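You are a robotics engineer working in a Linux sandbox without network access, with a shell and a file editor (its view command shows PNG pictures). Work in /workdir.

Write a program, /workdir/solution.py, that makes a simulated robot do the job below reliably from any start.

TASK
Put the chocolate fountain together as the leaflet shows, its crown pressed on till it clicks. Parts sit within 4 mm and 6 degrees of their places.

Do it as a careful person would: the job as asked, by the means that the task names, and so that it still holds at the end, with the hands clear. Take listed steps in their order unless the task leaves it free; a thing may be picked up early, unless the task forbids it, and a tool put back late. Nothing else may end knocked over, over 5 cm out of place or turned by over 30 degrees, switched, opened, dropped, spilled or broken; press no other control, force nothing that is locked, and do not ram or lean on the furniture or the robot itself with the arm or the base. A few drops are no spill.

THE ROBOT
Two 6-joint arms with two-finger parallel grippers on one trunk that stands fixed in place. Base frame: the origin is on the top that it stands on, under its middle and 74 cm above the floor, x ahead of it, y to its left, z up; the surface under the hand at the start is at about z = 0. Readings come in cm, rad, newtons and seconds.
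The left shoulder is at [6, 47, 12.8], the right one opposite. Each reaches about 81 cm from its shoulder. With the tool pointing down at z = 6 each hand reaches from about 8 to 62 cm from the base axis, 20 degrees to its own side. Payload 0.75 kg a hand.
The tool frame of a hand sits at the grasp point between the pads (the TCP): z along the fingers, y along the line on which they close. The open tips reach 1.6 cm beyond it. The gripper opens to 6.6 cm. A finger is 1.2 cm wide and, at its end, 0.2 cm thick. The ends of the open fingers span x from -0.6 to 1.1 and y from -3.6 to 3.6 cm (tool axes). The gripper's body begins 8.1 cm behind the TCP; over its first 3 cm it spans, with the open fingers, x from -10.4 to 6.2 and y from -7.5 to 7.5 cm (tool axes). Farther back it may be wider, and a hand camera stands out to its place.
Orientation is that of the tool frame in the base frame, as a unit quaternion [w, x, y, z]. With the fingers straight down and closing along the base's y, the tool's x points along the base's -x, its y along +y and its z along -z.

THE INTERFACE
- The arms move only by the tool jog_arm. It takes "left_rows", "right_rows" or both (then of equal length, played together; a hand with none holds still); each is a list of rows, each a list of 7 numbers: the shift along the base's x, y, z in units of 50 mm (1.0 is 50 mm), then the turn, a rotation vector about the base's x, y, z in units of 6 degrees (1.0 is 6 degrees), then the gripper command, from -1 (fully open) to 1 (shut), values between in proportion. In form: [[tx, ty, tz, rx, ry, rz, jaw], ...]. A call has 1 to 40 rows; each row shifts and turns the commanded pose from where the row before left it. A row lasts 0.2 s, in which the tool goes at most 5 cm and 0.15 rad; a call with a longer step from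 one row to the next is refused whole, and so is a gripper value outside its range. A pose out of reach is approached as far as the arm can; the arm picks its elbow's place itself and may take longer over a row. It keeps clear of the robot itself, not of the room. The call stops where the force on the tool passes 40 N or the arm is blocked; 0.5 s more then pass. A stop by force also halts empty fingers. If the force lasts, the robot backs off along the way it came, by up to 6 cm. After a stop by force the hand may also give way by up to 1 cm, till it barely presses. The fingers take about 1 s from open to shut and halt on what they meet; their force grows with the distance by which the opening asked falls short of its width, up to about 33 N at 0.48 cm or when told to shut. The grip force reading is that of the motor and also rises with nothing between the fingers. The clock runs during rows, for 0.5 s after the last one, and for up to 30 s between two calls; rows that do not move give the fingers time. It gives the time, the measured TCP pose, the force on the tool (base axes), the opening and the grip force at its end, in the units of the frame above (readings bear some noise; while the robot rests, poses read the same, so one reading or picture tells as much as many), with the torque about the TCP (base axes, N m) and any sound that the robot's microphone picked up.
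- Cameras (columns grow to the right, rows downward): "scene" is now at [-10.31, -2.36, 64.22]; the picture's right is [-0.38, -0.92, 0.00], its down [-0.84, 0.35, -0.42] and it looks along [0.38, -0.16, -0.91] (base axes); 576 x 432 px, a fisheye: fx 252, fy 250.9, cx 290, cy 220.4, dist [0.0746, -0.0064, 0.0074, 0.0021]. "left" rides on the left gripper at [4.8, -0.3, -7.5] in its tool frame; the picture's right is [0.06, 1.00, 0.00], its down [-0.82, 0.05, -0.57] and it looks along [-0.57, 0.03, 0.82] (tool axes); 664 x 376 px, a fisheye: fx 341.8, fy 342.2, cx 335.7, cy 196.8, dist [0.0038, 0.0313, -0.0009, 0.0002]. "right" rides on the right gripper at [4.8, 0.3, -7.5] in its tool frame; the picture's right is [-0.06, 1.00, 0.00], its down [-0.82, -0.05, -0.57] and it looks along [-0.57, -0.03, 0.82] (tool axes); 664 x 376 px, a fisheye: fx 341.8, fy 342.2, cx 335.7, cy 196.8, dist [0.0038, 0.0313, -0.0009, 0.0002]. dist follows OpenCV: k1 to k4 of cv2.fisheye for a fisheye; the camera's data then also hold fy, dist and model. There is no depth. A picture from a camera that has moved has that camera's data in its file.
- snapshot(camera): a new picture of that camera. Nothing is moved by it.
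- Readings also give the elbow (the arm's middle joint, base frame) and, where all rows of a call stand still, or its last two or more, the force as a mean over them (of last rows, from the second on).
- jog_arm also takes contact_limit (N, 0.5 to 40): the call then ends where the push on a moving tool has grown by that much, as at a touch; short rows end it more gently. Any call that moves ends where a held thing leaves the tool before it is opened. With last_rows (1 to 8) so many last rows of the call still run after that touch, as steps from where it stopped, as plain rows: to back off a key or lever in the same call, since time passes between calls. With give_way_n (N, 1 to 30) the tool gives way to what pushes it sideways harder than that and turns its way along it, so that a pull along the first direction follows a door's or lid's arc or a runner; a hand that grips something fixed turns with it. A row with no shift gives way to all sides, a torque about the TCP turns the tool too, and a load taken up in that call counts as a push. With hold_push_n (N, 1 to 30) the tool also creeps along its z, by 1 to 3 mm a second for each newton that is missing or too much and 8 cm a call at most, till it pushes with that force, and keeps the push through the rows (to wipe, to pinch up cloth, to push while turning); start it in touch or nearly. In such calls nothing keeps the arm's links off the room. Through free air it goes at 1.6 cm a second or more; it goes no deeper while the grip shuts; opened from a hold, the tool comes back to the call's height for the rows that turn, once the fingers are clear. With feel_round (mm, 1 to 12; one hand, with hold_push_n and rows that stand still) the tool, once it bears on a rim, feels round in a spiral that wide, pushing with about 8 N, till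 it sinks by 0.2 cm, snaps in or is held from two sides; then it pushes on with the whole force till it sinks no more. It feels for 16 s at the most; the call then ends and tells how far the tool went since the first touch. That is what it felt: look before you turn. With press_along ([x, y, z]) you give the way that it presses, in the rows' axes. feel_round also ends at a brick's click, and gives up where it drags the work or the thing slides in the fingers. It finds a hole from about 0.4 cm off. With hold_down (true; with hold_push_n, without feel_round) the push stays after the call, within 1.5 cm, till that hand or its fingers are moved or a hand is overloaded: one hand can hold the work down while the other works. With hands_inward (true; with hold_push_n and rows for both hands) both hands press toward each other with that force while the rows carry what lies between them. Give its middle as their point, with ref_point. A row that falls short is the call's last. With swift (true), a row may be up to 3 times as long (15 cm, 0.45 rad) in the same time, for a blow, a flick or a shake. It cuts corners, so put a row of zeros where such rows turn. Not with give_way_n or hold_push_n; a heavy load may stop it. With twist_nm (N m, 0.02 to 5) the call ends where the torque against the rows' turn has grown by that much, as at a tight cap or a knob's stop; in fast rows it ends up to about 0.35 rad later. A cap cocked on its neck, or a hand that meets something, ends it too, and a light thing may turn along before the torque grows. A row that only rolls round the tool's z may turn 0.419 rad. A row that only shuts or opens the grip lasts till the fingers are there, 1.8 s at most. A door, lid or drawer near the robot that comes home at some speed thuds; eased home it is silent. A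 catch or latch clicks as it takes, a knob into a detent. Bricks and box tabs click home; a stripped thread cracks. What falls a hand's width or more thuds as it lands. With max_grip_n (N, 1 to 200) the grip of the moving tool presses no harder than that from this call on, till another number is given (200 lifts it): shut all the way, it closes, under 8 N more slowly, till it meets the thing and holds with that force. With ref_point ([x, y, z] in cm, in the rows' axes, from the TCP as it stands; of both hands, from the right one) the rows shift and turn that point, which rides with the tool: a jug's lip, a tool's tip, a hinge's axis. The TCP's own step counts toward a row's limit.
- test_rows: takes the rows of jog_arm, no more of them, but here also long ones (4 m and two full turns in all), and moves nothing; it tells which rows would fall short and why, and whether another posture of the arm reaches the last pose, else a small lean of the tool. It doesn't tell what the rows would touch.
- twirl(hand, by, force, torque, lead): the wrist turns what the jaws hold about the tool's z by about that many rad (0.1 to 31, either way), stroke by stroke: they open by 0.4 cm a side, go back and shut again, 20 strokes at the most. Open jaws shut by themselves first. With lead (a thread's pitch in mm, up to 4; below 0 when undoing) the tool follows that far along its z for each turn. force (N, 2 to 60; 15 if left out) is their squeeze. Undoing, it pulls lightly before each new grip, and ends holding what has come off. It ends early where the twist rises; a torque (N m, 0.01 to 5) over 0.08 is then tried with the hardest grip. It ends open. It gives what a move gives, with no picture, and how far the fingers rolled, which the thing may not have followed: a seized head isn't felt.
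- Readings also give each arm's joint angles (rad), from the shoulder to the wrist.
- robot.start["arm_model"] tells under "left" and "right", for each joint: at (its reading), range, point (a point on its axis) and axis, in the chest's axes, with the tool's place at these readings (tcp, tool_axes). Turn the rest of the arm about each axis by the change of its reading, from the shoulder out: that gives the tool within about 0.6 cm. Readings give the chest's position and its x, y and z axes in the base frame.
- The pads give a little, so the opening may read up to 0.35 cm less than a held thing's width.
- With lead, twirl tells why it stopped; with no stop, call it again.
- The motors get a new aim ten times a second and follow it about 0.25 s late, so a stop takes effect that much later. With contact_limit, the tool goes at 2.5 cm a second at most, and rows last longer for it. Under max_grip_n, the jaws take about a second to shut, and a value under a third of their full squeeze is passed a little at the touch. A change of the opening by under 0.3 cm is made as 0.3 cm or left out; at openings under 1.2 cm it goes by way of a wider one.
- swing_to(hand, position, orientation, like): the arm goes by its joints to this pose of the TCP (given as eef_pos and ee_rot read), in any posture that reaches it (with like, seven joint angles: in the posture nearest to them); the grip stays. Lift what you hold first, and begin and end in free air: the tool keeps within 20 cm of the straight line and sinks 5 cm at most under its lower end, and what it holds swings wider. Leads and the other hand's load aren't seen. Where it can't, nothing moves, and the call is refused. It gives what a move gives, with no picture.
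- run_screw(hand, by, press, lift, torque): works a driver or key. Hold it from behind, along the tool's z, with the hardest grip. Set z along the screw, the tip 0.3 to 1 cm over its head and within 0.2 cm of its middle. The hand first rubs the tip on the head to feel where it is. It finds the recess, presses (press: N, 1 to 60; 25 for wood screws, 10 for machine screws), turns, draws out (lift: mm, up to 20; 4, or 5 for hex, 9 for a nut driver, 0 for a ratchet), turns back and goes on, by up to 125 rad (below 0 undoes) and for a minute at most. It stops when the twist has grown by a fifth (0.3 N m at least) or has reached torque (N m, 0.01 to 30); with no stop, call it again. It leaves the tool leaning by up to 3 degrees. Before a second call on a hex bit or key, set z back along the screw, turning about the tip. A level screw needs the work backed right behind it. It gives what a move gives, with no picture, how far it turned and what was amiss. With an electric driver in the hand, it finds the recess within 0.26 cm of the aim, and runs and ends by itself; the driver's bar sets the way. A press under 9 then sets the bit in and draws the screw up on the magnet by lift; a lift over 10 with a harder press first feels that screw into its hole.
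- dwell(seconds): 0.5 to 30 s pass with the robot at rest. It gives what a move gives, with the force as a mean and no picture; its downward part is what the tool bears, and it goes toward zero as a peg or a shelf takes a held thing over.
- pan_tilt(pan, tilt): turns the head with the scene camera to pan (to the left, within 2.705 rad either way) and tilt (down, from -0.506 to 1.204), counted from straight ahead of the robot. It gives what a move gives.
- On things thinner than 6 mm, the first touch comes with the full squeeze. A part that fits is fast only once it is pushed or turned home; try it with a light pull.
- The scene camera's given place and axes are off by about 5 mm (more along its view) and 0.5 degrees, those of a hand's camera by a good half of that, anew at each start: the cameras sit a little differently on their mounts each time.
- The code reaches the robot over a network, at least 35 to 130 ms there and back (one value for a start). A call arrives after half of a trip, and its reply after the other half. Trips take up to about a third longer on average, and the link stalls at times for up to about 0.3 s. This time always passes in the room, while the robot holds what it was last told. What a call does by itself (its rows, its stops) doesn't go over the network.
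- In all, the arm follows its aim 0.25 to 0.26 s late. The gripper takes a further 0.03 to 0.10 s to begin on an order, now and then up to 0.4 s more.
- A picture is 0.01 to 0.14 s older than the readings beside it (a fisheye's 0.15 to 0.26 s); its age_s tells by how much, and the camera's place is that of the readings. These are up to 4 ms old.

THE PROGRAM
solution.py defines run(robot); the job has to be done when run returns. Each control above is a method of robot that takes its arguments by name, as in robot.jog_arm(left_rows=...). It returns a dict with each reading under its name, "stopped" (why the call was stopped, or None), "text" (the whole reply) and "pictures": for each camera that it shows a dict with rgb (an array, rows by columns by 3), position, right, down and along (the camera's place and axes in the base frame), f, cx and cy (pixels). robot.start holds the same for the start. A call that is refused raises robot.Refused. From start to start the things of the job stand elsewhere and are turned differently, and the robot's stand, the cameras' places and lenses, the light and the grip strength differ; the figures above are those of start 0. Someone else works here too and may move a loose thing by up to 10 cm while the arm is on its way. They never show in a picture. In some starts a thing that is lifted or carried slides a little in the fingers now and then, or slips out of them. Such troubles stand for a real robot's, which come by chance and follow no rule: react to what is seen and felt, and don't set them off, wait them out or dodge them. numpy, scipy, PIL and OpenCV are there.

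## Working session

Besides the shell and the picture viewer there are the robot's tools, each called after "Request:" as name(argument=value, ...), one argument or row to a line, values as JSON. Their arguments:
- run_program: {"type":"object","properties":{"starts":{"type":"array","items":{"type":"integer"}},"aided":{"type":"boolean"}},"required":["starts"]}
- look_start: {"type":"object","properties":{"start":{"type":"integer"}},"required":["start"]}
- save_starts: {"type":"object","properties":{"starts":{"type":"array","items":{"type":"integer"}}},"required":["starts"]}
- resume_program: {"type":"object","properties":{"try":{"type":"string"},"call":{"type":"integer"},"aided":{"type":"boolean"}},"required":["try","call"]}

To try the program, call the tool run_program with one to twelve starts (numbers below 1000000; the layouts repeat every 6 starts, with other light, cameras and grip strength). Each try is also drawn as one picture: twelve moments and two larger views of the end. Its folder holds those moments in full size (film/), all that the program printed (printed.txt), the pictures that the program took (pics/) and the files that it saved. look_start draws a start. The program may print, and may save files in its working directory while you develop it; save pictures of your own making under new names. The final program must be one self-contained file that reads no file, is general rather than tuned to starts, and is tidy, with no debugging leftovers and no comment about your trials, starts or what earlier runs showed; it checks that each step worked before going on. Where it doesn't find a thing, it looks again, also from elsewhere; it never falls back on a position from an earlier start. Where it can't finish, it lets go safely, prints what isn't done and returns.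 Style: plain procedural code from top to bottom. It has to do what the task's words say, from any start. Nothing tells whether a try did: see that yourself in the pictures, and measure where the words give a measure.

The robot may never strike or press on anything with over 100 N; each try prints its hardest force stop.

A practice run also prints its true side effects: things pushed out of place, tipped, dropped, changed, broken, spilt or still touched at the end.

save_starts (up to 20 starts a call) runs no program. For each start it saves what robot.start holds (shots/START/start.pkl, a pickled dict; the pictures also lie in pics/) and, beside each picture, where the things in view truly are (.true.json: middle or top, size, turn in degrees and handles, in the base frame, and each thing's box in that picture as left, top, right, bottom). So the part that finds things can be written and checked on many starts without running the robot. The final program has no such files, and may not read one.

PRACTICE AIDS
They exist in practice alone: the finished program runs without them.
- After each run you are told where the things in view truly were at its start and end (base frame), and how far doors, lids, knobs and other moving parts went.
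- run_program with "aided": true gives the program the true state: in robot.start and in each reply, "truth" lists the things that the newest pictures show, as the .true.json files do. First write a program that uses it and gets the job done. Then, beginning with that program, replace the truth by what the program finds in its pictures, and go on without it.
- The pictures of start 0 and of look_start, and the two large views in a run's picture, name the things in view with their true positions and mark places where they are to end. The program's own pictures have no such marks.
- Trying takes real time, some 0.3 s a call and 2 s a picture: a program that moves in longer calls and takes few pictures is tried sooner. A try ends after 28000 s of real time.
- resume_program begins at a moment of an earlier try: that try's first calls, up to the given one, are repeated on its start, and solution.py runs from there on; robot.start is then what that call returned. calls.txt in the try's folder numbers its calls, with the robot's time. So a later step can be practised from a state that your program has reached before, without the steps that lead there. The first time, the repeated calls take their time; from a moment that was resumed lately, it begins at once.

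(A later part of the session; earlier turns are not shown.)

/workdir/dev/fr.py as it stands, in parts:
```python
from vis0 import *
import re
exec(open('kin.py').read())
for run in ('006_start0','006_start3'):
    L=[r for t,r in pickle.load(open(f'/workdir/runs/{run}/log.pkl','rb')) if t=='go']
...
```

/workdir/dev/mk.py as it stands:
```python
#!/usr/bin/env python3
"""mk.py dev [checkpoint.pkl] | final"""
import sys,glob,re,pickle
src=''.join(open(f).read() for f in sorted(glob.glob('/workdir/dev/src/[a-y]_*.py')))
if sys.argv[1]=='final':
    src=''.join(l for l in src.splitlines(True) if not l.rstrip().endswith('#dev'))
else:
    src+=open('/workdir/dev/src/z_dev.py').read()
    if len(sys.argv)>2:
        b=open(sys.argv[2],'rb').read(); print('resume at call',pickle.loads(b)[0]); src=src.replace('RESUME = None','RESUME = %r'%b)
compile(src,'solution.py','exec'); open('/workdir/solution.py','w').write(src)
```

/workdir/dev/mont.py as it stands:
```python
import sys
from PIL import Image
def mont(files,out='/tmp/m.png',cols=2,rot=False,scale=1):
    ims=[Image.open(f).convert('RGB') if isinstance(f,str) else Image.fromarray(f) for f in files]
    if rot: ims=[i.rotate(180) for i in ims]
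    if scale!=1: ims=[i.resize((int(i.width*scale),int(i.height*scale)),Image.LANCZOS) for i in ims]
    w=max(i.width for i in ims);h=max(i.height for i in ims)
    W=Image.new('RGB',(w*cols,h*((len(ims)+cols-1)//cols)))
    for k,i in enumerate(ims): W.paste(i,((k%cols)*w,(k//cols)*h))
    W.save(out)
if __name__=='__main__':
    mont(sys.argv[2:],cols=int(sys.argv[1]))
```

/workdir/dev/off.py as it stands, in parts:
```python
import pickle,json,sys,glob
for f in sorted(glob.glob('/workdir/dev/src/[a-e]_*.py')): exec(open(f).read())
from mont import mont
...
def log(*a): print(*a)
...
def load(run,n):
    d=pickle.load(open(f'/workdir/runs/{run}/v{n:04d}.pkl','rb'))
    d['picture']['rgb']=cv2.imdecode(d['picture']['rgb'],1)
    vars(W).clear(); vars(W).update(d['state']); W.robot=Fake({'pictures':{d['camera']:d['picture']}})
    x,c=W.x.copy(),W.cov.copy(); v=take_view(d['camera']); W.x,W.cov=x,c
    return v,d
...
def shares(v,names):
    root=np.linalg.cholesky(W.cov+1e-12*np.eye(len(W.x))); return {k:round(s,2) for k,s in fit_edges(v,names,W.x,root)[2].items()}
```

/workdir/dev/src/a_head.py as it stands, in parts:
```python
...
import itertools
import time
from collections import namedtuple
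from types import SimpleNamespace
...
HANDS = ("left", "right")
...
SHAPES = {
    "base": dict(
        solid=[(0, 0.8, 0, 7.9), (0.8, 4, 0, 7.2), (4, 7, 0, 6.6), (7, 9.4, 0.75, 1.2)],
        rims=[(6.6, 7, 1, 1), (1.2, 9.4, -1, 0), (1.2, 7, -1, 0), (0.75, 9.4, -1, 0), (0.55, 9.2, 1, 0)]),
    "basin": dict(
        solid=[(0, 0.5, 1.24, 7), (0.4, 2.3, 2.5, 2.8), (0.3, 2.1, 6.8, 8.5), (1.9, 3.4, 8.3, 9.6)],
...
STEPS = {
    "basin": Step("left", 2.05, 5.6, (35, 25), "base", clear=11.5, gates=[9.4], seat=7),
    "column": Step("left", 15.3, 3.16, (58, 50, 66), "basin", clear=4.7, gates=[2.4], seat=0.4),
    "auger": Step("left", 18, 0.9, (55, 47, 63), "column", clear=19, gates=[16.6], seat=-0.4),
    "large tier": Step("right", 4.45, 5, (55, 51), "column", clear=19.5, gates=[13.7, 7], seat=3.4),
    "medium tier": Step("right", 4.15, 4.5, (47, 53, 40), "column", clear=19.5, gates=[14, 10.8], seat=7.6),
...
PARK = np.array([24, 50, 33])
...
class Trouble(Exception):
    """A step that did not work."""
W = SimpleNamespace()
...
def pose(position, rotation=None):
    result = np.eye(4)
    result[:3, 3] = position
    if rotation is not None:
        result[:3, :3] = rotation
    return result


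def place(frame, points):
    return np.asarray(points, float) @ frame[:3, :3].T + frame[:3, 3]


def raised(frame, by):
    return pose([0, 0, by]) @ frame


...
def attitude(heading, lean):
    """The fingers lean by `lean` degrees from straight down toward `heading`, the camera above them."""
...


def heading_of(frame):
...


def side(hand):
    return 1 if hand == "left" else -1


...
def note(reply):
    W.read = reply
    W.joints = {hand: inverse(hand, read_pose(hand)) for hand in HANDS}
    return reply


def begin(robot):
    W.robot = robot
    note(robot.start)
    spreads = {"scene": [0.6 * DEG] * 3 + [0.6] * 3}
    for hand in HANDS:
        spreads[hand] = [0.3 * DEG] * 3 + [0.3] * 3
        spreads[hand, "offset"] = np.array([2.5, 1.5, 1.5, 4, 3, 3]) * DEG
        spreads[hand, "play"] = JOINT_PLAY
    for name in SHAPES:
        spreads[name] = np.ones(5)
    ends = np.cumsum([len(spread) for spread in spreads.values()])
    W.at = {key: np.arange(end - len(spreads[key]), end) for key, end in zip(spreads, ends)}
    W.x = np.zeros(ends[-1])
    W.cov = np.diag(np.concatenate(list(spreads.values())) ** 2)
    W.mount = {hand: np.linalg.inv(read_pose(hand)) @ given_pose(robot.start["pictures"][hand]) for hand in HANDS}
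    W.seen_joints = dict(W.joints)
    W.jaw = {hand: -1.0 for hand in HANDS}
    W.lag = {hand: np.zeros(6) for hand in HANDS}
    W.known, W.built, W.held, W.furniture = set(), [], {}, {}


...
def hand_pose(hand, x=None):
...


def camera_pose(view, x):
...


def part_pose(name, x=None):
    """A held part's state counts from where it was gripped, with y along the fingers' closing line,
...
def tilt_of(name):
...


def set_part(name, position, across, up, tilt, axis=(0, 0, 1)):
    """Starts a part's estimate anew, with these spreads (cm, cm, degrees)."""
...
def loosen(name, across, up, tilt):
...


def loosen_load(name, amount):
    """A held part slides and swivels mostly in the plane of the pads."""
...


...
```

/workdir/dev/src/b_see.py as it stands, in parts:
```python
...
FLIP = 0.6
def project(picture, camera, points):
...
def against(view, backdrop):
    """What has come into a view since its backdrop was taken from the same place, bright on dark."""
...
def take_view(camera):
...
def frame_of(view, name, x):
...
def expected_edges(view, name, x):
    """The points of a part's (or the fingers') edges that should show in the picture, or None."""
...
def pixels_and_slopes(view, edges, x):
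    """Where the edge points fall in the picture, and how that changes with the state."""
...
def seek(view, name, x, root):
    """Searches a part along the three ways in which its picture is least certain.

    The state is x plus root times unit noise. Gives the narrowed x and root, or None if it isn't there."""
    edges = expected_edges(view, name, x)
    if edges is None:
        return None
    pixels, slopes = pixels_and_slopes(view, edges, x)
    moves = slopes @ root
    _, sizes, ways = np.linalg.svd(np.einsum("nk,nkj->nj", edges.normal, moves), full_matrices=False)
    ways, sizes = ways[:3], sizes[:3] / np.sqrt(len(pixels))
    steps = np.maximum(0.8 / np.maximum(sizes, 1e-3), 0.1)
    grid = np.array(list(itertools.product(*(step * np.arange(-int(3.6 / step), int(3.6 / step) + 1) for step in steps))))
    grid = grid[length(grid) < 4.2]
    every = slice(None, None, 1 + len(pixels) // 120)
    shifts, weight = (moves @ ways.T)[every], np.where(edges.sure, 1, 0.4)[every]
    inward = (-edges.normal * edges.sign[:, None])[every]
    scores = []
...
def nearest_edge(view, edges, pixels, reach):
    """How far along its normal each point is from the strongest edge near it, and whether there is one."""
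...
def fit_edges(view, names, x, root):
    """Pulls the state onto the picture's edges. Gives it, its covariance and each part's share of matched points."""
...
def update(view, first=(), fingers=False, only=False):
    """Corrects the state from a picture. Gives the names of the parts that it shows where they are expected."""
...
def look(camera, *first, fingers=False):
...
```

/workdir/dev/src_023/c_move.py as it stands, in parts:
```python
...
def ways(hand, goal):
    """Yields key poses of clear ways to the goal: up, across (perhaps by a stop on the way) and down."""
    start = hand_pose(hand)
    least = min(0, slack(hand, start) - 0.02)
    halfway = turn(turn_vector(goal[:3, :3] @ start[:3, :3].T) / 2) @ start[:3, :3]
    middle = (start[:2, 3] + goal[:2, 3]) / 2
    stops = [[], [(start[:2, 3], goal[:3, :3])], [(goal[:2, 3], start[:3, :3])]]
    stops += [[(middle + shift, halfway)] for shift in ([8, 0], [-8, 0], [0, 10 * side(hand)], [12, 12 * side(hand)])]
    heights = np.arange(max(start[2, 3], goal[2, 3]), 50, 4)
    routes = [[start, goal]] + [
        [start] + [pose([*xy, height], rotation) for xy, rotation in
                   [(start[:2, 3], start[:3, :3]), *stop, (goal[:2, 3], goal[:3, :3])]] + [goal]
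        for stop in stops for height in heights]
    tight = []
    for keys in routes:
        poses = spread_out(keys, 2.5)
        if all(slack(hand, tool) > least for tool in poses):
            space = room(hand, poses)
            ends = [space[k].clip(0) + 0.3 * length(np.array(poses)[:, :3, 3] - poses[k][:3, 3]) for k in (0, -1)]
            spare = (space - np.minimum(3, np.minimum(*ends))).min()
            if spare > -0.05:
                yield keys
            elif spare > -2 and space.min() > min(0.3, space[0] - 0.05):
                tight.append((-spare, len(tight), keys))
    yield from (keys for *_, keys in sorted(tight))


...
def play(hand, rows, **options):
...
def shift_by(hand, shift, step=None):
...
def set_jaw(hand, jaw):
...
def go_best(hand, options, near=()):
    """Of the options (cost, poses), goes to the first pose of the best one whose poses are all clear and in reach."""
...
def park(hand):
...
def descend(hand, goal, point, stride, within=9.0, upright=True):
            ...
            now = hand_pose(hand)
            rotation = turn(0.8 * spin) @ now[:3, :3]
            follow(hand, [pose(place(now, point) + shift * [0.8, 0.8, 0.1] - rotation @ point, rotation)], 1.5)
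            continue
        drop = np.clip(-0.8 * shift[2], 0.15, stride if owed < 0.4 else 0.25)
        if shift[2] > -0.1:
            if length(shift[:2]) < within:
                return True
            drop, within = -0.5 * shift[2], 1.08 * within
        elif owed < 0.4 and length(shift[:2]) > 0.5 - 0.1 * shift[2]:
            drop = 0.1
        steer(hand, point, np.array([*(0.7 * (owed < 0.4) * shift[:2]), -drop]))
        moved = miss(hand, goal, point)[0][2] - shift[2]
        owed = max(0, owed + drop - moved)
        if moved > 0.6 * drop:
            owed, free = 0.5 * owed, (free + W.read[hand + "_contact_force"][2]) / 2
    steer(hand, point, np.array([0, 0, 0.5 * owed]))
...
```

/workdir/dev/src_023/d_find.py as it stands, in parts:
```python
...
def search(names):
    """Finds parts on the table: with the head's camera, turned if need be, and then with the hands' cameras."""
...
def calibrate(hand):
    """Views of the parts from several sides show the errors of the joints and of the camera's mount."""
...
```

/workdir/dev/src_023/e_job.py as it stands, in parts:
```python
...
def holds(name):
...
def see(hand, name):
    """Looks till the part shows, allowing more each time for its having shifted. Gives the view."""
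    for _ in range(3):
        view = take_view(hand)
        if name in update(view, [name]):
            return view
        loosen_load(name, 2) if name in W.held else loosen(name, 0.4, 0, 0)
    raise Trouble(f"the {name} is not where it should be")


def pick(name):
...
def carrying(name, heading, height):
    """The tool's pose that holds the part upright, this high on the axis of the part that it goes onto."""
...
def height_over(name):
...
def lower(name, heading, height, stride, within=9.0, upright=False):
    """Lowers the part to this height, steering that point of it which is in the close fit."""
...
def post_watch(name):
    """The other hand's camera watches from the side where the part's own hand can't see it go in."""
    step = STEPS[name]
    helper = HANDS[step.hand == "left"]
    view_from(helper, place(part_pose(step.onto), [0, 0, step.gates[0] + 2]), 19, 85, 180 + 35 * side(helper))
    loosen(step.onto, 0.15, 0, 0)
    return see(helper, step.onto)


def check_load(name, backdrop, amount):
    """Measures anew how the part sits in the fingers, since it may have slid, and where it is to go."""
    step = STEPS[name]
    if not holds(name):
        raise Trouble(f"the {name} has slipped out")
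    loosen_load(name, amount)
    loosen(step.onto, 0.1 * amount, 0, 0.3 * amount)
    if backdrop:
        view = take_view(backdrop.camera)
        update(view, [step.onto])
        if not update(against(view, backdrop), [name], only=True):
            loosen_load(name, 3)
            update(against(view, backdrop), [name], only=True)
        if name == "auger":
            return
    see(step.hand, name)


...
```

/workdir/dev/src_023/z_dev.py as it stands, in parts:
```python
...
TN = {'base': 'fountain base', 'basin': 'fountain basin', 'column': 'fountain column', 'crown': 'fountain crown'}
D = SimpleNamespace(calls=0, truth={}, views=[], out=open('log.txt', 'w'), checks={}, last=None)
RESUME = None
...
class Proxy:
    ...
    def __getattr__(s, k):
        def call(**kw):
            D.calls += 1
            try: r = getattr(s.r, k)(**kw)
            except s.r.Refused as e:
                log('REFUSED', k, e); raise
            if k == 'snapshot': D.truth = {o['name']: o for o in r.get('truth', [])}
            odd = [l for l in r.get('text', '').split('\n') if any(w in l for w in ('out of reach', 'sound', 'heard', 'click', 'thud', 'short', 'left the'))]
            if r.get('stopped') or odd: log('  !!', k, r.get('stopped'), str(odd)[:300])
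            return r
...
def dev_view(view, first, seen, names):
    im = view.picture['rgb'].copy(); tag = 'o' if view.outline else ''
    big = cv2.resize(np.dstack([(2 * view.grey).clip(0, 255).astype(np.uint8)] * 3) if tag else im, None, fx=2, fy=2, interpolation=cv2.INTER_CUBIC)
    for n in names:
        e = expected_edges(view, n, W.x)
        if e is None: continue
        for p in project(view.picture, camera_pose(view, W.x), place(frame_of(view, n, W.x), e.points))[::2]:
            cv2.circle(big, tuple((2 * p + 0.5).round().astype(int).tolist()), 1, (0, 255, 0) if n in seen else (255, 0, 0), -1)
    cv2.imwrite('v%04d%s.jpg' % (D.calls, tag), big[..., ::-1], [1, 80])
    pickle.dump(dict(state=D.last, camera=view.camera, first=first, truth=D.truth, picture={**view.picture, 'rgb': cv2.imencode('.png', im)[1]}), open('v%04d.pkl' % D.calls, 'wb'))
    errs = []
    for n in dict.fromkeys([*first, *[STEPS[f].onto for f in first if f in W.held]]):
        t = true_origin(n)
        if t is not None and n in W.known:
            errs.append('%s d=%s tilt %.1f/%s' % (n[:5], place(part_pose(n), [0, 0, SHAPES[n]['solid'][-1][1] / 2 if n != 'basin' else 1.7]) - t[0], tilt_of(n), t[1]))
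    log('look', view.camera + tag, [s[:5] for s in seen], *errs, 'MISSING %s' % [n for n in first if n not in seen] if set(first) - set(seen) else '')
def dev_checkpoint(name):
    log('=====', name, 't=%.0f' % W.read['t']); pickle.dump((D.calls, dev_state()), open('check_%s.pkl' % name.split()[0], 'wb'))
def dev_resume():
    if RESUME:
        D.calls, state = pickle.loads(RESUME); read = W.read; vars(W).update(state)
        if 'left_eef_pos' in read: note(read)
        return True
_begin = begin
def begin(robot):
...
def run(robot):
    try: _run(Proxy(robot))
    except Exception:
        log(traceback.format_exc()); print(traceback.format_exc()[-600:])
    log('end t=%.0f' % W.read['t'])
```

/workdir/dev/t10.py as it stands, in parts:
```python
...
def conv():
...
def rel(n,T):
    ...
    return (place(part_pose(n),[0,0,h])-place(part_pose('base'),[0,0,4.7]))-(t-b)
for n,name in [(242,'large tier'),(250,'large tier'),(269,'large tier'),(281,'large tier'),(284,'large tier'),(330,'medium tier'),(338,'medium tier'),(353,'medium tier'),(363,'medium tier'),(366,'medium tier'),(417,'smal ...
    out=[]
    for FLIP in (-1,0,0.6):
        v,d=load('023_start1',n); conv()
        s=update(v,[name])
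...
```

View /tmp/m.png

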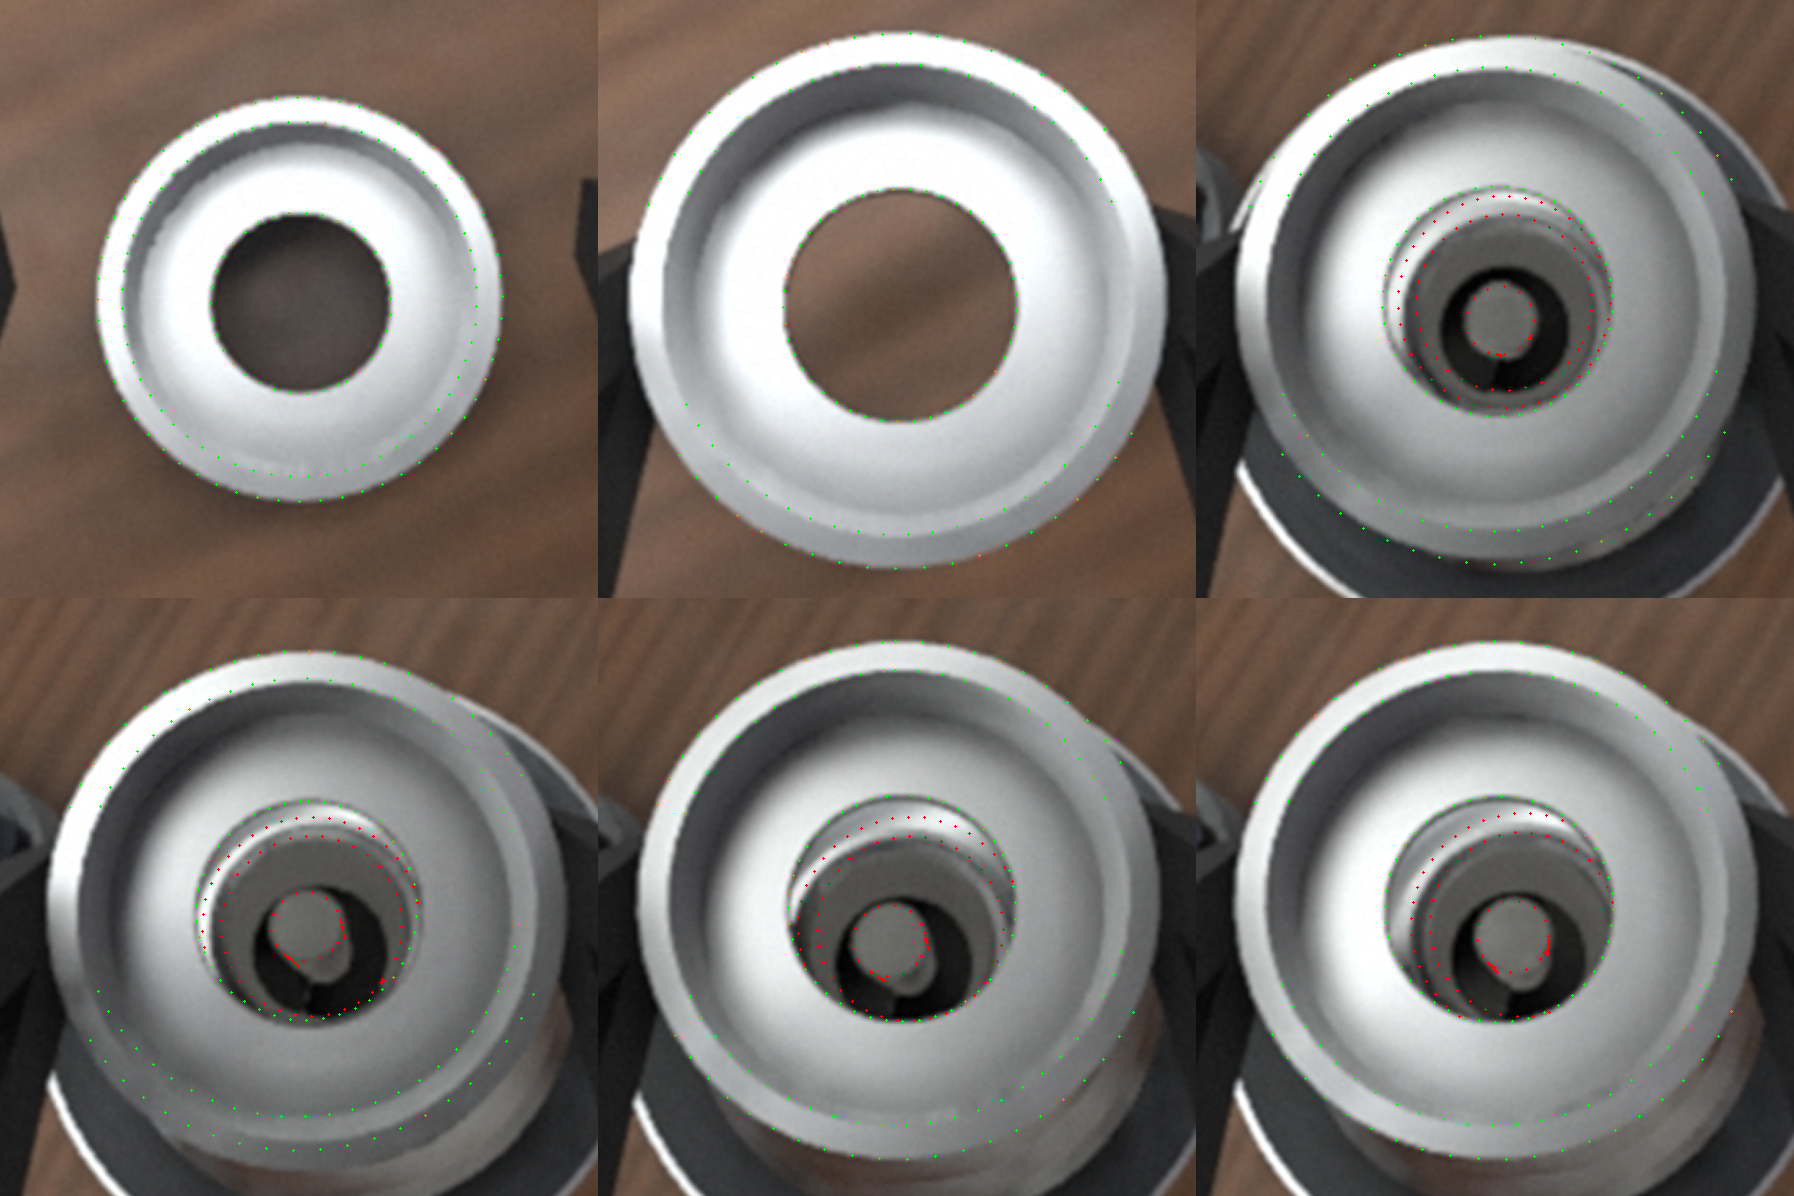

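```bash
cd /workdir/dev && cat > t12.py <<'E'
src=open('t10.py').read(); exec(src[:src.index('for n,name')])
for n in (490,493):
  for amount in (0,1):
    v,d=load('023_start1',n); conv(); loosen_load('crown',amount)
    root=np.linalg.cholesky(W.cov+1e-12*np.eye(len(W.x))); x=W.x; r=root
    at=W.at['crown']
    print(n,'prior',x[at]*[1,1,1,57,57],np.sqrt(np.diag(W.cov)[at])*[1,1,1,57,57])
    for k in range(4):
        e=expected_edges(v,'crown',x); p,sl=pixels_and_slopes(v,e,x)
        sizes=np.linalg.svd(np.einsum("nk,nkj->nj", e.normal, sl@r))[1][:5]/np.sqrt(len(p))
        x,r=seek(v,'crown',x,r)
        f,c,sh=fit_edges(v,['crown'],x,root)
        print('  ',sizes,x[at]*[1,1,1,57,57],'fit',f[at]*[1,1,1,57,57],np.sqrt(np.diag(c)[at])*[1,1,1,57,57],round(sh['crown'],2))
E
python3 t12.py
```

```text
490 prior [ 0.06 -0.   -0.04 -0.09 -0.33] [0.1  0.03 0.15 0.51 1.53]
   [2.9  1.43 0.7  0.27 0.08] [ 0.05 -0.   -0.22 -0.09 -0.16] fit [ 0.02 -0.01 -0.31  0.02 -3.4 ] [0.01 0.01 0.04 0.29 0.34] 0.89
   [0.85 0.71 0.65 0.28 0.09] [ 0.05 -0.   -0.22 -0.09 -0.16] fit [ 0.02 -0.01 -0.31  0.02 -3.4 ] [0.01 0.01 0.04 0.29 0.34] 0.89
   [0.8  0.71 0.65 0.28 0.09] [ 0.05 -0.   -0.22 -0.09 -0.16] fit [ 0.02 -0.01 -0.31  0.02 -3.4 ] [0.01 0.01 0.04 0.29 0.34] 0.89
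   [0.8  0.71 0.65 0.28 0.09] [ 0.05 -0.   -0.22 -0.09 -0.16] fit [ 0.02 -0.01 -0.31  0.02 -3.4 ] [0.01 0.01 0.04 0.29 0.34] 0.89
490 prior [ 0.06 -0.   -0.04 -0.09 -0.33] [0.14 0.04 0.22 0.64 2.14]
   [4.1  2.   0.98 0.37 0.1 ] [ 0.05 -0.   -0.22 -0.09 -0.16] fit [ 0.02 -0.01 -0.32  0.02 -3.49] [0.01 0.01 0.04 0.31 0.35] 0.87
   [0.85 0.81 0.65 0.4  0.11] [ 0.05 -0.   -0.22 -0.09 -0.16] fit [ 0.02 -0.01 -0.32  0.02 -3.49] [0.01 0.01 0.04 0.31 0.35] 0.87
   [0.8  0.8  0.65 0.4  0.11] [ 0.05 -0.   -0.22 -0.09 -0.16] fit [ 0.02 -0.01 -0.32  0.02 -3.49] [0.01 0.01 0.04 0.31 0.35] 0.87
   [0.8  0.8  0.65 0.4  0.11] [ 0.05 -0.   -0.22 -0.09 -0.16] fit [ 0.02 -0.01 -0.32  0.02 -3.49] [0.01 0.01 0.04 0.31 0.35] 0.87
493 prior [ 0.18  0.09 -0.51 -2.25  3.09] [0.02 0.01 0.05 0.34 0.46]
   [0.55 0.39 0.16 0.09 0.06] [ 0.2   0.09 -0.6  -2.22  3.13] fit [ 0.18  0.07 -0.58 -2.54  4.16] [0.01 0.01 0.04 0.25 0.26] 0.44
   [0.55 0.38 0.16 0.09 0.06] [ 0.2   0.09 -0.6  -2.22  3.13] fit [ 0.18  0.07 -0.58 -2.54  4.16] [0.01 0.01 0.04 0.25 0.26] 0.44
   [0.55 0.38 0.16 0.09 0.06] [ 0.2   0.09 -0.6  -2.22  3.13] fit [ 0.18  0.07 -0.58 -2.54  4.16] [0.01 0.01 0.04 0.25 0.26] 0.44
   [0.55 0.38 0.16 0.09 0.06] [ 0.2   0.09 -0.6  -2.22  3.13] fit [ 0.18  0.07 -0.58 -2.54  4.16] [0.01 0.01 0.04 0.25 0.26] 0.44
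493 prior [ 0.18  0.09 -0.51 -2.25  3.09] [0.1  0.03 0.16 0.53 1.56]
   [2.79 1.33 0.7  0.29 0.09] [ 0.19  0.13 -0.6  -2.21  3.25] fit [ 0.21  0.05 -0.63 -1.55  6.51] [0.01 0.01 0.05 0.31 0.33] 0.48
   [0.81 0.8  0.67 0.29 0.09] [ 0.19  0.09 -0.61 -2.23  3.22] fit [ 0.21  0.05 -0.64 -1.6   6.4 ] [0.01 0.01 0.05 0.31 0.33] 0.48
   [0.79 0.78 0.69 0.28 0.09] [ 0.19  0.13 -0.6  -2.2   3.22] fit [ 0.21  0.05 -0.62 -1.6   6.76] [0.01 0.01 0.05 0.3  0.33] 0.5
   [0.8  0.79 0.68 0.29 0.09] [ 0.17  0.12 -0.52 -2.2   3.1 ] fit [ 0.21  0.05 -0.61 -1.92  7.1 ] [0.01 0.01 0.05 0.3  0.32] 0.49
```

```bash
cd /workdir/dev && cat > t12.py <<'E'
src=open('t10.py').read(); exec(src[:src.index('for n,name')])
def resid(v,names):
    for name in names:
        e=expected_edges(v,name,W.x)
        if e is None: continue
        p=project(v.picture,camera_pose(v,W.x),place(frame_of(v,name,W.x),e.points))
        g,s=nearest_edge(v,e,p,3)
        for l in np.unique(e.line):
            m=(e.line==l)&s
            if m.sum()>4:
                A=np.column_stack([np.ones(m.sum()),e.normal[m]]); c=np.linalg.lstsq(A,g[m],rcond=None)[0]
                print('    ',name,l,m.sum(),'of',(e.line==l).sum(),'rad,dx,dy',c,'sd %.2f'%np.std(g[m]-A@c))
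for n in (484,490,517,573):
  for only in (True,False):
    v,d=load('023_start1',n); conv(); x0=W.x.copy()
    s=update(v,['crown'],only=only); at=W.at['crown']
    print(n,s,W.x[at]*[1,1,1,57,57],'mount',(W.x-x0)[W.at['right']]*[57,57,57,1,1,1]); resid(v,s)
E
python3 t12.py
```

```text
484 ['crown'] [ 0.06 -0.   -0.05 -0.06 -1.13] mount [-0. -0.  0.  0.  0. -0.]
     crown 0 86 of 86 rad,dx,dy [-0.19 -0.09 -0.29] sd 0.14
     crown 1 90 of 90 rad,dx,dy [ 0.23 -0.02  0.09] sd 0.16
     crown 2 83 of 91 rad,dx,dy [0.45 0.07 0.22] sd 0.17
484 ['crown'] [ 0.06 -0.   -0.05 -0.06 -1.13] mount [-0. -0.  0.  0.  0. -0.]
     crown 0 86 of 86 rad,dx,dy [-0.19 -0.09 -0.29] sd 0.14
     crown 1 90 of 90 rad,dx,dy [ 0.23 -0.02  0.09] sd 0.16
     crown 2 83 of 91 rad,dx,dy [0.45 0.07 0.22] sd 0.17
490 ['crown'] [ 0.02 -0.01 -0.31  0.02 -3.4 ] mount [-0.  0. -0. -0.  0. -0.]
     crown 0 77 of 86 rad,dx,dy [ 0.1  -0.23 -0.5 ] sd 1.19
     crown 1 87 of 87 rad,dx,dy [ 0.36 -0.22  0.02] sd 0.74
     crown 2 81 of 95 rad,dx,dy [0.22 0.18 0.1 ] sd 0.24
490 ['crown', 'basin', 'column', 'auger'] [ 0.01 -0.01 -0.19  0.17 -3.36] mount [ 0.01  0.   -0.   -0.    0.   -0.  ]
     crown 0 86 of 86 rad,dx,dy [-0.26  0.75  0.41] sd 1.99
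     crown 1 88 of 88 rad,dx,dy [-0.06 -0.09 -0.12] sd 0.53
     crown 2 78 of 92 rad,dx,dy [-0.94  0.06  0.02] sd 0.24
     basin 0 80 of 80 rad,dx,dy [-0.44  0.03  0.04] sd 0.16
     column 0 82 of 82 rad,dx,dy [ 0.93  0.28 -0.01] sd 1.63
     column 1 63 of 67 rad,dx,dy [ 0.38 -0.73 -0.27] sd 1.87
     auger 0 26 of 26 rad,dx,dy [ 1.35  0.29 -0.12] sd 0.44
     auger 1 28 of 28 rad,dx,dy [-1287.44   780.88  1387.01] sd 0.08
517 ['crown'] [ 0.08 -0.   -0.29 -1.05  2.5 ] mount [ 0.  0. -0. -0.  0. -0.]
     crown 0 83 of 87 rad,dx,dy [-0.03  0.16 -0.04] sd 0.53
     crown 1 87 of 87 rad,dx,dy [ 0.33 -0.02 -0.2 ] sd 0.62
     crown 2 64 of 95 rad,dx,dy [0.41 0.37 0.18] sd 0.18
517 ['crown', 'basin', 'column', 'auger'] [ 0.08 -0.   -0.29 -1.05  2.49] mount [ 0.01  0.   -0.   -0.    0.   -0.  ]
     crown 0 83 of 87 rad,dx,dy [-0.03  0.17 -0.04] sd 0.53
     crown 1 87 of 87 rad,dx,dy [ 0.33 -0.02 -0.2 ] sd 0.62
     crown 2 64 of 95 rad,dx,dy [0.41 0.37 0.18] sd 0.18
     basin 0 47 of 47 rad,dx,dy [-0.29 -0.03 -0.01] sd 0.21
     column 0 43 of 43 rad,dx,dy [2.23 1.07 1.17] sd 1.36
     column 1 64 of 71 rad,dx,dy [ 0.65 -0.8  -0.43] sd 1.64
     auger 0 27 of 27 rad,dx,dy [0.73 0.22 0.4 ] sd 0.80
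     auger 1 28 of 28 rad,dx,dy [-431.49  687.97  936.99] sd 0.30
573 ['crown'] [ 0.09 -0.   -0.28 -0.42  3.07] mount [-0. -0.  0.  0. -0.  0.]
     crown 0 87 of 87 rad,dx,dy [-0.19  0.03 -0.  ] sd 0.39
     crown 1 88 of 88 rad,dx,dy [ 0.36 -0.09 -0.19] sd 0.24
     crown 2 74 of 95 rad,dx,dy [0.28 0.25 0.17] sd 0.22
573 ['crown', 'basin', 'column', 'auger'] [ 0.09 -0.   -0.28 -0.42  3.06] mount [ 0.  0. -0. -0.  0. -0.]
     crown 0 87 of 87 rad,dx,dy [-0.19  0.03 -0.  ] sd 0.39
     crown 1 88 of 88 rad,dx,dy [ 0.36 -0.09 -0.19] sd 0.24
     crown 2 74 of 95 rad,dx,dy [0.28 0.25 0.17] sd 0.22
     basin 0 49 of 49 rad,dx,dy [-0.39 -0.08 -0.04] sd 0.32
     column 0 42 of 42 rad,dx,dy [2.05 2.32 0.88] sd 1.61
     column 1 54 of 55 rad,dx,dy [ 1.21 -0.43 -0.46] sd 1.72
     auger 0 26 of 27 rad,dx,dy [1.15 0.05 0.45] sd 0.66
     auger 1 28 of 28 rad,dx,dy [-394.23  314.13  892.88] sd 0.14
```

```bash
cd /workdir/dev && cat > ed.py <<'E'
def sub(f,a,b):
    f='/workdir/dev/src/'+{'a':'a_head.py','b':'b_see.py','c':'c_move.py','d':'d_find.py','e':'e_job.py','z':'z_dev.py'}[f]
    s=open(f).read(); assert s.count(a)>=1,(f,a); open(f,'w').write(s.replace(a,b))
E
python3 - <<'E'
from ed import sub
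sub('b','FLIP = 0.6\n\n\n',''); sub('b','flipped = FLIP if','flipped = 0.6 if')
sub('b','for reach in (4, 3, 2, 1.5):','for reach in (4, 4, 3, 3, 2, 1.5):')
sub('b','''    shares = {one[0].name: np.average(good, weights=np.where(one[0].sure, 1, 0.15)) for one, good in zip(found, matched)}
''','''    shares = {edges.name: np.average(good, weights=np.where(edges.sure, 1, 0.15)) - 0.25 * (edges.flipped > 0)
              for (edges, *_), good in zip(found, matched)}
''')
sub('a','rims=[(0.45, 18.4, 1, 1)]','rims=[(0.48, 18.4, 1, 1)]')
sub('a','sides=[(0.42, 0.8, 2.6), (0.45, 2.8, 6.8), (0.45, 7, 11)]','sides=[(0.48, 0.8, 2.6), (0.5, 2.8, 6.8), (0.5, 7, 11)]')
sub('b','[(0.45, 15.6, 18.3)]','[(0.48, 15.6, 18.3)]')
sub('a','(1.275, 1.43, -1, 1), (2.27, 2.73, -1, 0)','(1.285, 1.43, -1, 1), (2.28, 2.73, -1, 0)')
E
python3 t12.py | head -22; sed -i 's/for FLIP in (-1,0,0.6)/for FLIP in (0.6,)/' t10.py; python3 t10.py
cat > t13.py <<'E'
src=open('t10.py').read(); exec(src[:src.index('for n,name')])
ims=[]
for b,n,name in ((94,102,'column'),(94,108,'column'),(94,121,'column'),(94,126,'column'),(167,174,'auger'),(167,181,'auger')):
    back,_=load('023_start1',b); v,d=load('023_start1',n); conv(); update(v,[STEPS[name].onto]); o=against(v,back); s=update(o,[name],only=True)
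    print(n,s,rel(name,d['truth']),tilt_of(name),d['truth'][TN.get(name,name)]['tilt'],W.x[W.at[name]]*[1,1,1,57,57],shares(o,s))
E
python3 t13.py
```

```text
484 ['crown'] [ 0.06 -0.   -0.06 -0.01 -1.07] mount [-0.  0. -0. -0.  0. -0.]
     crown 0 86 of 86 rad,dx,dy [-0.06 -0.08 -0.29] sd 0.14
     crown 1 90 of 90 rad,dx,dy [-0.04 -0.02  0.07] sd 0.19
     crown 2 83 of 91 rad,dx,dy [0.17 0.05 0.21] sd 0.17
484 ['crown'] [ 0.06 -0.   -0.06 -0.01 -1.07] mount [-0.  0. -0. -0.  0. -0.]
     crown 0 86 of 86 rad,dx,dy [-0.06 -0.08 -0.29] sd 0.14
     crown 1 90 of 90 rad,dx,dy [-0.04 -0.02  0.07] sd 0.19
     crown 2 83 of 91 rad,dx,dy [0.17 0.05 0.21] sd 0.17
490 ['crown'] [ 0.02 -0.01 -0.32  0.   -3.68] mount [-0.  0.  0. -0.  0. -0.]
     crown 0 77 of 86 rad,dx,dy [ 0.19 -0.16 -0.4 ] sd 1.07
     crown 1 88 of 88 rad,dx,dy [ 0.18 -0.14 -0.  ] sd 0.59
     crown 2 81 of 95 rad,dx,dy [-0.02  0.16  0.05] sd 0.25
490 ['crown', 'basin', 'auger'] [ 0.02 -0.01 -0.3   0.31 -3.92] mount [ 0.  0. -0. -0.  0. -0.]
     crown 0 77 of 86 rad,dx,dy [ 0.01 -0.22 -0.44] sd 1.22
     crown 1 88 of 88 rad,dx,dy [ 0.07 -0.06  0.08] sd 0.58
     crown 2 79 of 93 rad,dx,dy [-0.26  0.1   0.12] sd 0.24
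     basin 0 80 of 80 rad,dx,dy [-0.07  0.03 -0.01] sd 0.16
     auger 0 27 of 27 rad,dx,dy [ 0.67  0.31 -0.04] sd 0.45
     auger 1 28 of 28 rad,dx,dy [-1039.94   613.77  1129.62] sd 0.08
517 ['crown'] [ 0.08 -0.   -0.3  -1.02  2.5 ] mount [ 0.  0. -0. -0.  0. -0.]
     crown 0 83 of 87 rad,dx,dy [ 0.03  0.16 -0.02] sd 0.53
     crown 1 88 of 88 rad,dx,dy [ 0.13 -0.26 -0.23] sd 0.32
242 large lba   [ 0.13 -0.12  0.12] t0.9/1 [0.73, 1.0, 0.89]
250 large lca   [ 0.05 -0.05  0.1 ] t1.0/1 [0.73, 0.53, 0.8]
269 large lca   [ 0.19 -0.13  0.07] t1.2/2 [0.7, 0.62, 0.71]
281 large lca   [ 0.14 -0.15  0.13] t5.2/6 [0.7, 0.67, 0.7]
284 large lca   [ 0.12 -0.19  0.14] t0.3/1 [0.71, 0.66, 0.79]
330 mediu ma    [-0.05  0.03  0.09] t0.3/0 [0.74, 0.9]
338 mediu mbca  [ 0.04 -0.08 -0.02] t0.8/1 [0.67, 1.0, 0.55, 0.82]
353 mediu mbca  [ 0.05 -0.06 -0.05] t0.8/1 [0.75, 1.0, 0.74, 0.89]
363 mediu mbca  [ 0.01  0.   -0.11] t4.8/5 [0.72, 1.0, 0.67, 0.9]
366 mediu mca   [-0.11 -0.01 -0.1 ] t0.1/0 [0.72, 0.74, 0.86]
417 small sba   [ 0.04 -0.05 -0.06] t0.8/1 [0.73, 1.0, 0.77]
424 small sbca  [ 0.03 -0.05  0.01] t0.8/1 [0.67, 1.0, 0.58, 0.87]
484 crown c     [-0.1   0.07 -0.13] t1.7/1 [0.74]
490 crown cba   [ 0.03 -0.02  0.  ] t3.2/2 [0.56, 1.0, 0.95]
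493 crown ba    [-0.05  0.03 -0.27] t0.8/5 [0.96, 0.82]
513 crown cbca  [ 0.02 -0.01 -0.28] t0.5/1 [0.65, 0.92, 0.46, 0.93]
517 crown cba   [-0.01  0.01 -0.13] t0.3/1 [0.66, 0.98, 0.84]
530 crown cbca  [ 0.04  0.07 -0.24] t0.5/1 [0.68, 0.98, 0.47, 0.91]
549 crown cba   [ 0.1   0.03 -0.1 ] t0.5/0 [0.71, 0.96, 0.87]
570 crown cba   [ 0.09 -0.04 -0.05] t0.7/1 [0.7, 0.98, 0.89]
573 crown cba   [ 0.1   0.08 -0.04] t0.6/1 [0.72, 0.98, 0.93]
102 ['column'] [-0.01 -0.09  0.12] 1.0290742556156312 1 [ 0.05 -0.02 -0.24  0.06  0.28] {'column': np.float64(0.92)}
108 ['column'] [ 0.02 -0.03 -0.17] 0.5297656237998738 1 [ 0.08 -0.01 -0.37  0.54 -0.13] {'column': np.float64(0.96)}
121 ['column'] [ 0.08 -0.09 -0.07] 2.3191416327345777 2 [ 0.13 -0.02 -0.34  0.15  0.99] {'column': np.float64(1.0)}
126 ['column'] [ 0.03 -0.04 -0.12] 0.19291328598351945 1 [ 0.08 -0.02 -0.34  0.32  0.85] {'column': np.float64(0.93)}
174 ['auger'] [-0.09  0.17  0.13] 2.2902421367887595 2 [-0.06  0.07  0.02 -0.18  1.22] {'auger': np.float64(0.63)}
181 ['auger'] [ 0.29 -0.3   0.17] 0.9972461264763646 3 [-0.01  0.09  0.01  2.79  0.18] {'auger': np.float64(0.66)}
```

```bash
cd /workdir/dev && cat > t14.py <<'E'
src=open('t10.py').read(); exec(src[:src.index('for n,name')])
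ims=[]
for n,name in ((74,'basin'),(148,'column'),(219,'auger'),(308,'large tier'),(388,'medium tier'),(449,'small tier')):
    for up in (0.05,0.3):
        v,d=load('023_start1',n); W.built.append(name); conv(); loosen(name,0,up,0); s=update(v,[name])
        print(n,s,W.x[W.at[name]]*[1,1,1,57,57],{k:float(x) for k,x in shares(v,list(dict.fromkeys([name]+s))).items()})
E
python3 t14.py; python3 - <<'E'
import pickle
d=pickle.load(open('/workdir/runs/023_start1/v0597.pkl','rb')); print(d['state']['read'].keys())
E
sed -n 1,12p /workdir/runs/023_start1/calls.txt | cut -c1-200; ls /workdir/runs/023_start1/pics | wc -l;  ls /workdir/runs/023_start1/pics | head
```

```text
74 ['basin', 'base'] [-0.03  0.03 -0.08 -0.01  0.03] {'basin': 0.73, 'base': 0.67}
74 ['basin', 'base'] [-0.04  0.02 -0.12 -0.01 -0.01] {'basin': 0.72, 'base': 0.68}
148 ['column', 'basin', 'large tier', 'medium tier', 'small tier', 'crown'] [ 0.03 -0.02 -0.03 -0.01 -0.09] {'column': 0.66, 'basin': 1.0, 'large tier': 0.98, 'medium tier': 0.97, 'small tier': 1.0, 'crown': 0.99}
148 ['column', 'basin', 'large tier', 'medium tier', 'small tier', 'crown'] [ 0.01  0.01 -0.01  0.03 -0.06] {'column': 0.66, 'basin': 1.0, 'large tier': 0.98, 'medium tier': 0.97, 'small tier': 1.0, 'crown': 0.99}
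219 ['auger', 'basin', 'column', 'large tier', 'medium tier', 'small tier', 'crown'] [ 0.02  0.01 -0.02  0.08  0.27] {'auger': 0.87, 'basin': 1.0, 'column': 0.67, 'large tier': 0.99, 'medium tier': 0.98, 'small tier': 0.98, 'crown': 0.99}
219 ['auger', 'basin', 'column', 'large tier', 'medium tier', 'small tier', 'crown'] [ 0.01 -0.   -0.17  0.13  0.18] {'auger': 0.88, 'basin': 1.0, 'column': 0.67, 'large tier': 0.99, 'medium tier': 0.98, 'small tier': 0.98, 'crown': 0.99}
308 [] [ 0.  0.  0. -0.  0.] {'large tier': 0.59}
308 ['large tier', 'column'] [ 0.01 -0.04  0.01  0.02  0.01] {'large tier': 0.45, 'column': 0.62}
388 ['medium tier', 'basin', 'column', 'auger'] [-0.    0.03  0.01 -0.01 -0.  ] {'medium tier': 0.44, 'basin': 1.0, 'column': 0.74, 'auger': 0.9}
388 ['medium tier', 'basin', 'column', 'auger'] [ 0.    0.03  0.04 -0.01  0.  ] {'medium tier': 0.45, 'basin': 1.0, 'column': 0.74, 'auger': 0.9}
449 ['basin', 'auger'] [0. 0. 0. 0. 0.] {'small tier': 0.31, 'basin': 1.0, 'auger': 0.86}
449 ['small tier', 'basin', 'column', 'auger'] [-0.02  0.01  0.12 -0.01 -0.04] {'small tier': 0.47, 'basin': 1.0, 'column': 0.65, 'auger': 0.89}
dict_keys(['stopped', 'text', 't', 'left_eef_pos', 'left_ee_rot', 'left_contact_force', 'left_torque', 'left_opening', 'left_finger_force', 'left_joint angles', 'left_elbow', 'right_eef_pos', 'right_ee_rot', 'right_contact_force', 'right_torque', 'right_opening', 'right_finger_force', 'right_joint angles', 'right_elbow', "right joints allow a turn about the tool's z of", 'chest position', 'chest axes', 'head pan, tilt', 'truth'])
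1 2.0 s jog_arm
2 3.9 s jog_arm
3 5.1 s pan_tilt
4 5.4 s snapshot
5 7.2 s test_rows
6 11.0 s jog_arm
7 11.2 s snapshot
8 13.4 s test_rows
9 15.3 s jog_arm
10 15.6 s snapshot
11 15.9 s test_rows
12 18.7 s jog_arm
188
000_left.json
000_left.png
000_right.json
000_right.png
000_scene.json
000_scene.png
005_scene.json
005_scene.png
009_right.json
009_right.png
```

```bash
cd /workdir/dev && python3 - <<'E'
from ed import sub
s=open('src/e_job.py').read()
head=s[:s.index('def check_load')]
tail='''def loosen_stack(amount):
    loosen("base", 0.1 * amount, 0.05 * amount, 0)
    for name in set(W.built) & {"column", "auger"}:
        loosen(name, 0.03, 0, 0)


def check_load(name, backdrop, amount):
    """Measures anew how the part sits in the fingers, since it may have slid, and where it is to go."""
    step = STEPS[name]
    if not holds(name):
        raise Trouble(f"the {name} has slipped out")
    loosen_load(name, amount)
    loosen_stack(amount)
    seen = []
    if backdrop:
        view = take_view(backdrop.camera)
        seen += update(view, [step.onto])
        if not update(against(view, backdrop), [name], only=True):
            loosen_load(name, 3)
            update(against(view, backdrop), [name], only=True)
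    if name != "auger":
        seen += see(step.hand, name).seen
    if not set(seen) & set(W.built):
        raise Trouble("the base is not where it should be")


def pass_gate(name, heading, gate, backdrop):
    step = STEPS[name]
    for attempt in range(4):
        if lower(name, heading, gate + 1.3, 1.2, 0.15, attempt > 0):
            check_load(name, backdrop, 0.4)
            if (lower(name, heading, gate + 0.45, 0.4, 0.08)
                    and lower(name, heading, max(gate - 0.8, step.seat + 0.5), 0.3)):
                return
        log('caught', height_over(name))  #dev
        shift_by(step.hand, [0, 0, 2.5], 0.6)
        check_load(name, backdrop, 1)
    raise Trouble(f"the {name} doesn't go in")


def set_down(name, heading):
    """Lowers the part onto its seat. The auger stays a little short of it, since the fingers would meet the column."""
    step = STEPS[name]
    seat = step.seat + 0.45 * (name == "auger")
    for _ in range(3):
        if height_over(name) < seat + 1 or lower(name, heading, seat + 0.7, 1.2):
            lower(name, heading, seat - 0.05, 0.35)
        log('lowered', height_over(name))  #dev
        if height_over(name) < seat + 0.5 and holds(name):
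            return
        shift_by(step.hand, [0, 0, 1.5], 0.6)
        if name != "auger":
            check_load(name, None, 1)
    raise Trouble(f"the {name} sticks on the way down")


def press_crown():
    """Presses a little harder each time, till the click is heard."""
    for force in (15, 20, 24, 28, 30):
        if not W.clicked and height_over("crown") > STEPS["crown"].seat - 0.8:
            play(STEPS["crown"].hand, [[0, 0, 0, 0, 0, 0, 1.0]] * 8, hold_push_n=force, press_along=[0, 0, -1])
            log('press', force, height_over('crown'), W.read['right_contact_force'], W.clicked)  #dev
    if not W.clicked:
        raise Trouble("the crown hasn't clicked")


def let_go(name):
    hand = STEPS[name].hand
    del W.held[name]
    W.built.append(name)
    set_part(name, [0, 0, 0], 0.04, 0.1, 0.3 if name == "auger" else 0.1)
    set_jaw(hand, -1)
    shift_by(hand, [0, 0, 6], 1)
    loosen_stack(1)
    look(hand, name) if "tier" in name else see(hand, name)


def put(name):
    step = STEPS[name]
    hand = step.hand
    backdrop = post_watch(name) if "sides" in SHAPES[name] else None
    options = [(abs(heading - 180 - 65 * side(hand)) / 40, [carrying(name, heading, step.clear + 1.5), carrying(name, heading, step.seat)])
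               for heading in range(0, 360, 8)]
    heading = heading_of(go_best(hand, options, near=W.built)[0])
    lower(name, heading, step.clear, 0.8, 0.2, True)
    check_load(name, backdrop, 1)
    lower(name, heading, step.clear - 0.5, 0.8, 0.2, True)
    W.clicked = False
    for gate in step.gates:
        pass_gate(name, heading, gate, backdrop)
    set_down(name, heading)
    if name == "crown":
        press_crown()
    let_go(name)


def recover(name):
    hand = STEPS[name].hand
    if name in W.held and holds(name):
        shift_by(hand, [0, 0, max(0.5, STEPS[name].clear + 1 - height_over(name))], 1)
        return
    W.held.pop(name, None)
    W.known.discard(name)
    set_jaw(hand, -1)
    shift_by(hand, [0, 0, 6], 1.5)
    for hand in HANDS:
        park(hand)
    search([name])


def fit(name):
    for _ in range(4):
        try:
            park(HANDS[STEPS[name].hand == "left"])
            if name not in W.held:
                pick(name)
            return put(name)
        except Trouble as trouble:
            print(f"{name}: {trouble}")
            log('TROUBLE', trouble)  #dev
            if name in W.built:  #dev
                return  #dev
            recover(name)
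    raise Trouble(f"the {name} could not be fitted")


def clear_view():
    """Lifts both hands and takes them to the sides, out of the head camera's view of the table."""
    for hand in HANDS:
        start = hand_pose(hand)
        follow(hand, [raised(start, max(0, PARK[2] - start[2, 3])), pose(PARK * [1, side(hand), 1], attitude(180, 0))])


def prepare():
    clear_view()
    search(list(SHAPES))
    for hand in HANDS[::-1]:
        park(HANDS[hand == "left"])
        calibrate(hand)
    W.built.append("base")


def run(robot):
    begin(robot)
    prepare()
    for name in STEPS:
        if name in W.built: continue  #dev
        dev_checkpoint(name)  #dev
        fit(name)
    park("right")
'''
open('src/e_job.py','w').write(head+tail)
sub('e','''    loosen(step.onto, 0.15, 0, 0)
    return see''','''    loosen_stack(1.5)
    return see''')
sub('e','''        if name in update(view, [name]):
            return view
        loosen_load(name, 2) if name in W.held else loosen(name, 0.4, 0, 0)
''','''        view.seen = update(view, [name])
        if name in view.seen:
            return view
        loosen_load(name, 2) if name in W.held else loosen("base" if name in W.built else name, 0.4, 0, 0)
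''')
sub('a','''    W.read = reply
''','''    W.read = reply
    W.clicked |= bool(re.search("heard:.*(snap|click)", reply.get("text", "")))
''')
sub('a','import time\n','import re\nimport time\n')
sub('a','''    W.robot = robot
    note(''','''    W.robot, W.clicked = robot, False
    note(''')
sub('c','1.08 * within','1.15 * within')
sub('z','''            try: r = getattr(s.r, k)(**kw)
''','''            t0 = time.monotonic()
            try: r = getattr(s.r, k)(**kw)
''')
sub('z','''            if k == 'snapshot': D.truth''','''            key = k + ('1' if k == 'jog_arm' and len(kw.get('left_rows') or kw.get('right_rows')) < 4 else '')
            D.wall.setdefault(key, []).append(time.monotonic() - t0)
            if k == 'snapshot': D.truth''')
sub('z','checks={},','wall={}, t0=time.monotonic(),')
sub('z',"""    log('end t=%.0f' % W.read['t'])""","""    log('end t=%.0f' % W.read['t'], 'wall %.0f cpu %.0f' % (time.monotonic() - D.t0, time.process_time()), {k: (len(v), round(sum(v))) for k, v in D.wall.items()})""")
sub('z','''def dev_resume():
    if RESUME:
        D.calls, state = pickle.loads(RESUME); read = W.read; vars(W).update(state)
        if 'left_eef_pos' in read: note(read)
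        return True
''','''_prepare = prepare
def prepare():
    if not RESUME: return _prepare()
    D.calls, state = pickle.loads(RESUME); read = W.read; vars(W).update(state)
    if 'left_eef_pos' in read: note(read)
''')
sub('z',"""    log('=====', name, 't=%.0f' % W.read['t']);""","""    log('=====', name, 't=%.0f' % W.read['t'], 'wall %.0f' % (time.monotonic() - D.t0));""")
sub('z',"""[*first, *[STEPS[f].onto for f in first if f in W.held]]""","""[*first, *['base' for f in first if f in W.held]]""")
sub('z',"""place(part_pose(n), [0, 0, SHAPES[n]['solid'][-1][1] / 2 if n != 'basin' else 1.7])""","""place(part_pose(n), [0, 0, SHAPES[n]['solid'][-1][1] / 2])""")
sub('c','''    routes = [[start, goal]] + [
        [start] + [pose([*xy, height], rotation) for xy, rotation in
                   [(start[:2, 3], start[:3, :3]), *stop, (goal[:2, 3], goal[:3, :3])]] + [goal]
        for stop in stops for height in heights]
''','''    routes = [[start, goal]] + [
        [start, raised(start, min(rise, height - start[2, 3]))]
        + [pose([*xy, height], rotation) for xy, rotation in [*stop, (goal[:2, 3], goal[:3, :3])]] + [goal]
        for rise in (50, 5) for stop in stops for height in heights]
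''')
E
cat > t15.py <<'E'
exec(open('off.py').read())
v,d=load('023_start1',410)
for n in W.built[1:]: set_part(n,[0,0,0],0.04,0.05,0.1)
name='small tier'; step=STEPS[name]; hand='right'
def allowed(*a): return True
def follow(*a): pass
t=time.time()
options = [(abs(heading - 180 - 65 * side(hand)) / 40, [carrying(name, heading, step.clear + 1.5), carrying(name, heading, step.seat)]) for heading in range(0, 360, 8)]
go_best(hand, options, near=W.built); print(time.time()-t)
E
python3 t15.py; ./mk.py dev
```

```text
go right [16.49  2.71 32.25] heading 120 lean 45 room 4.8 slack 0.17 keys 4 top 36 way room 3.0
0.13719844818115234
```

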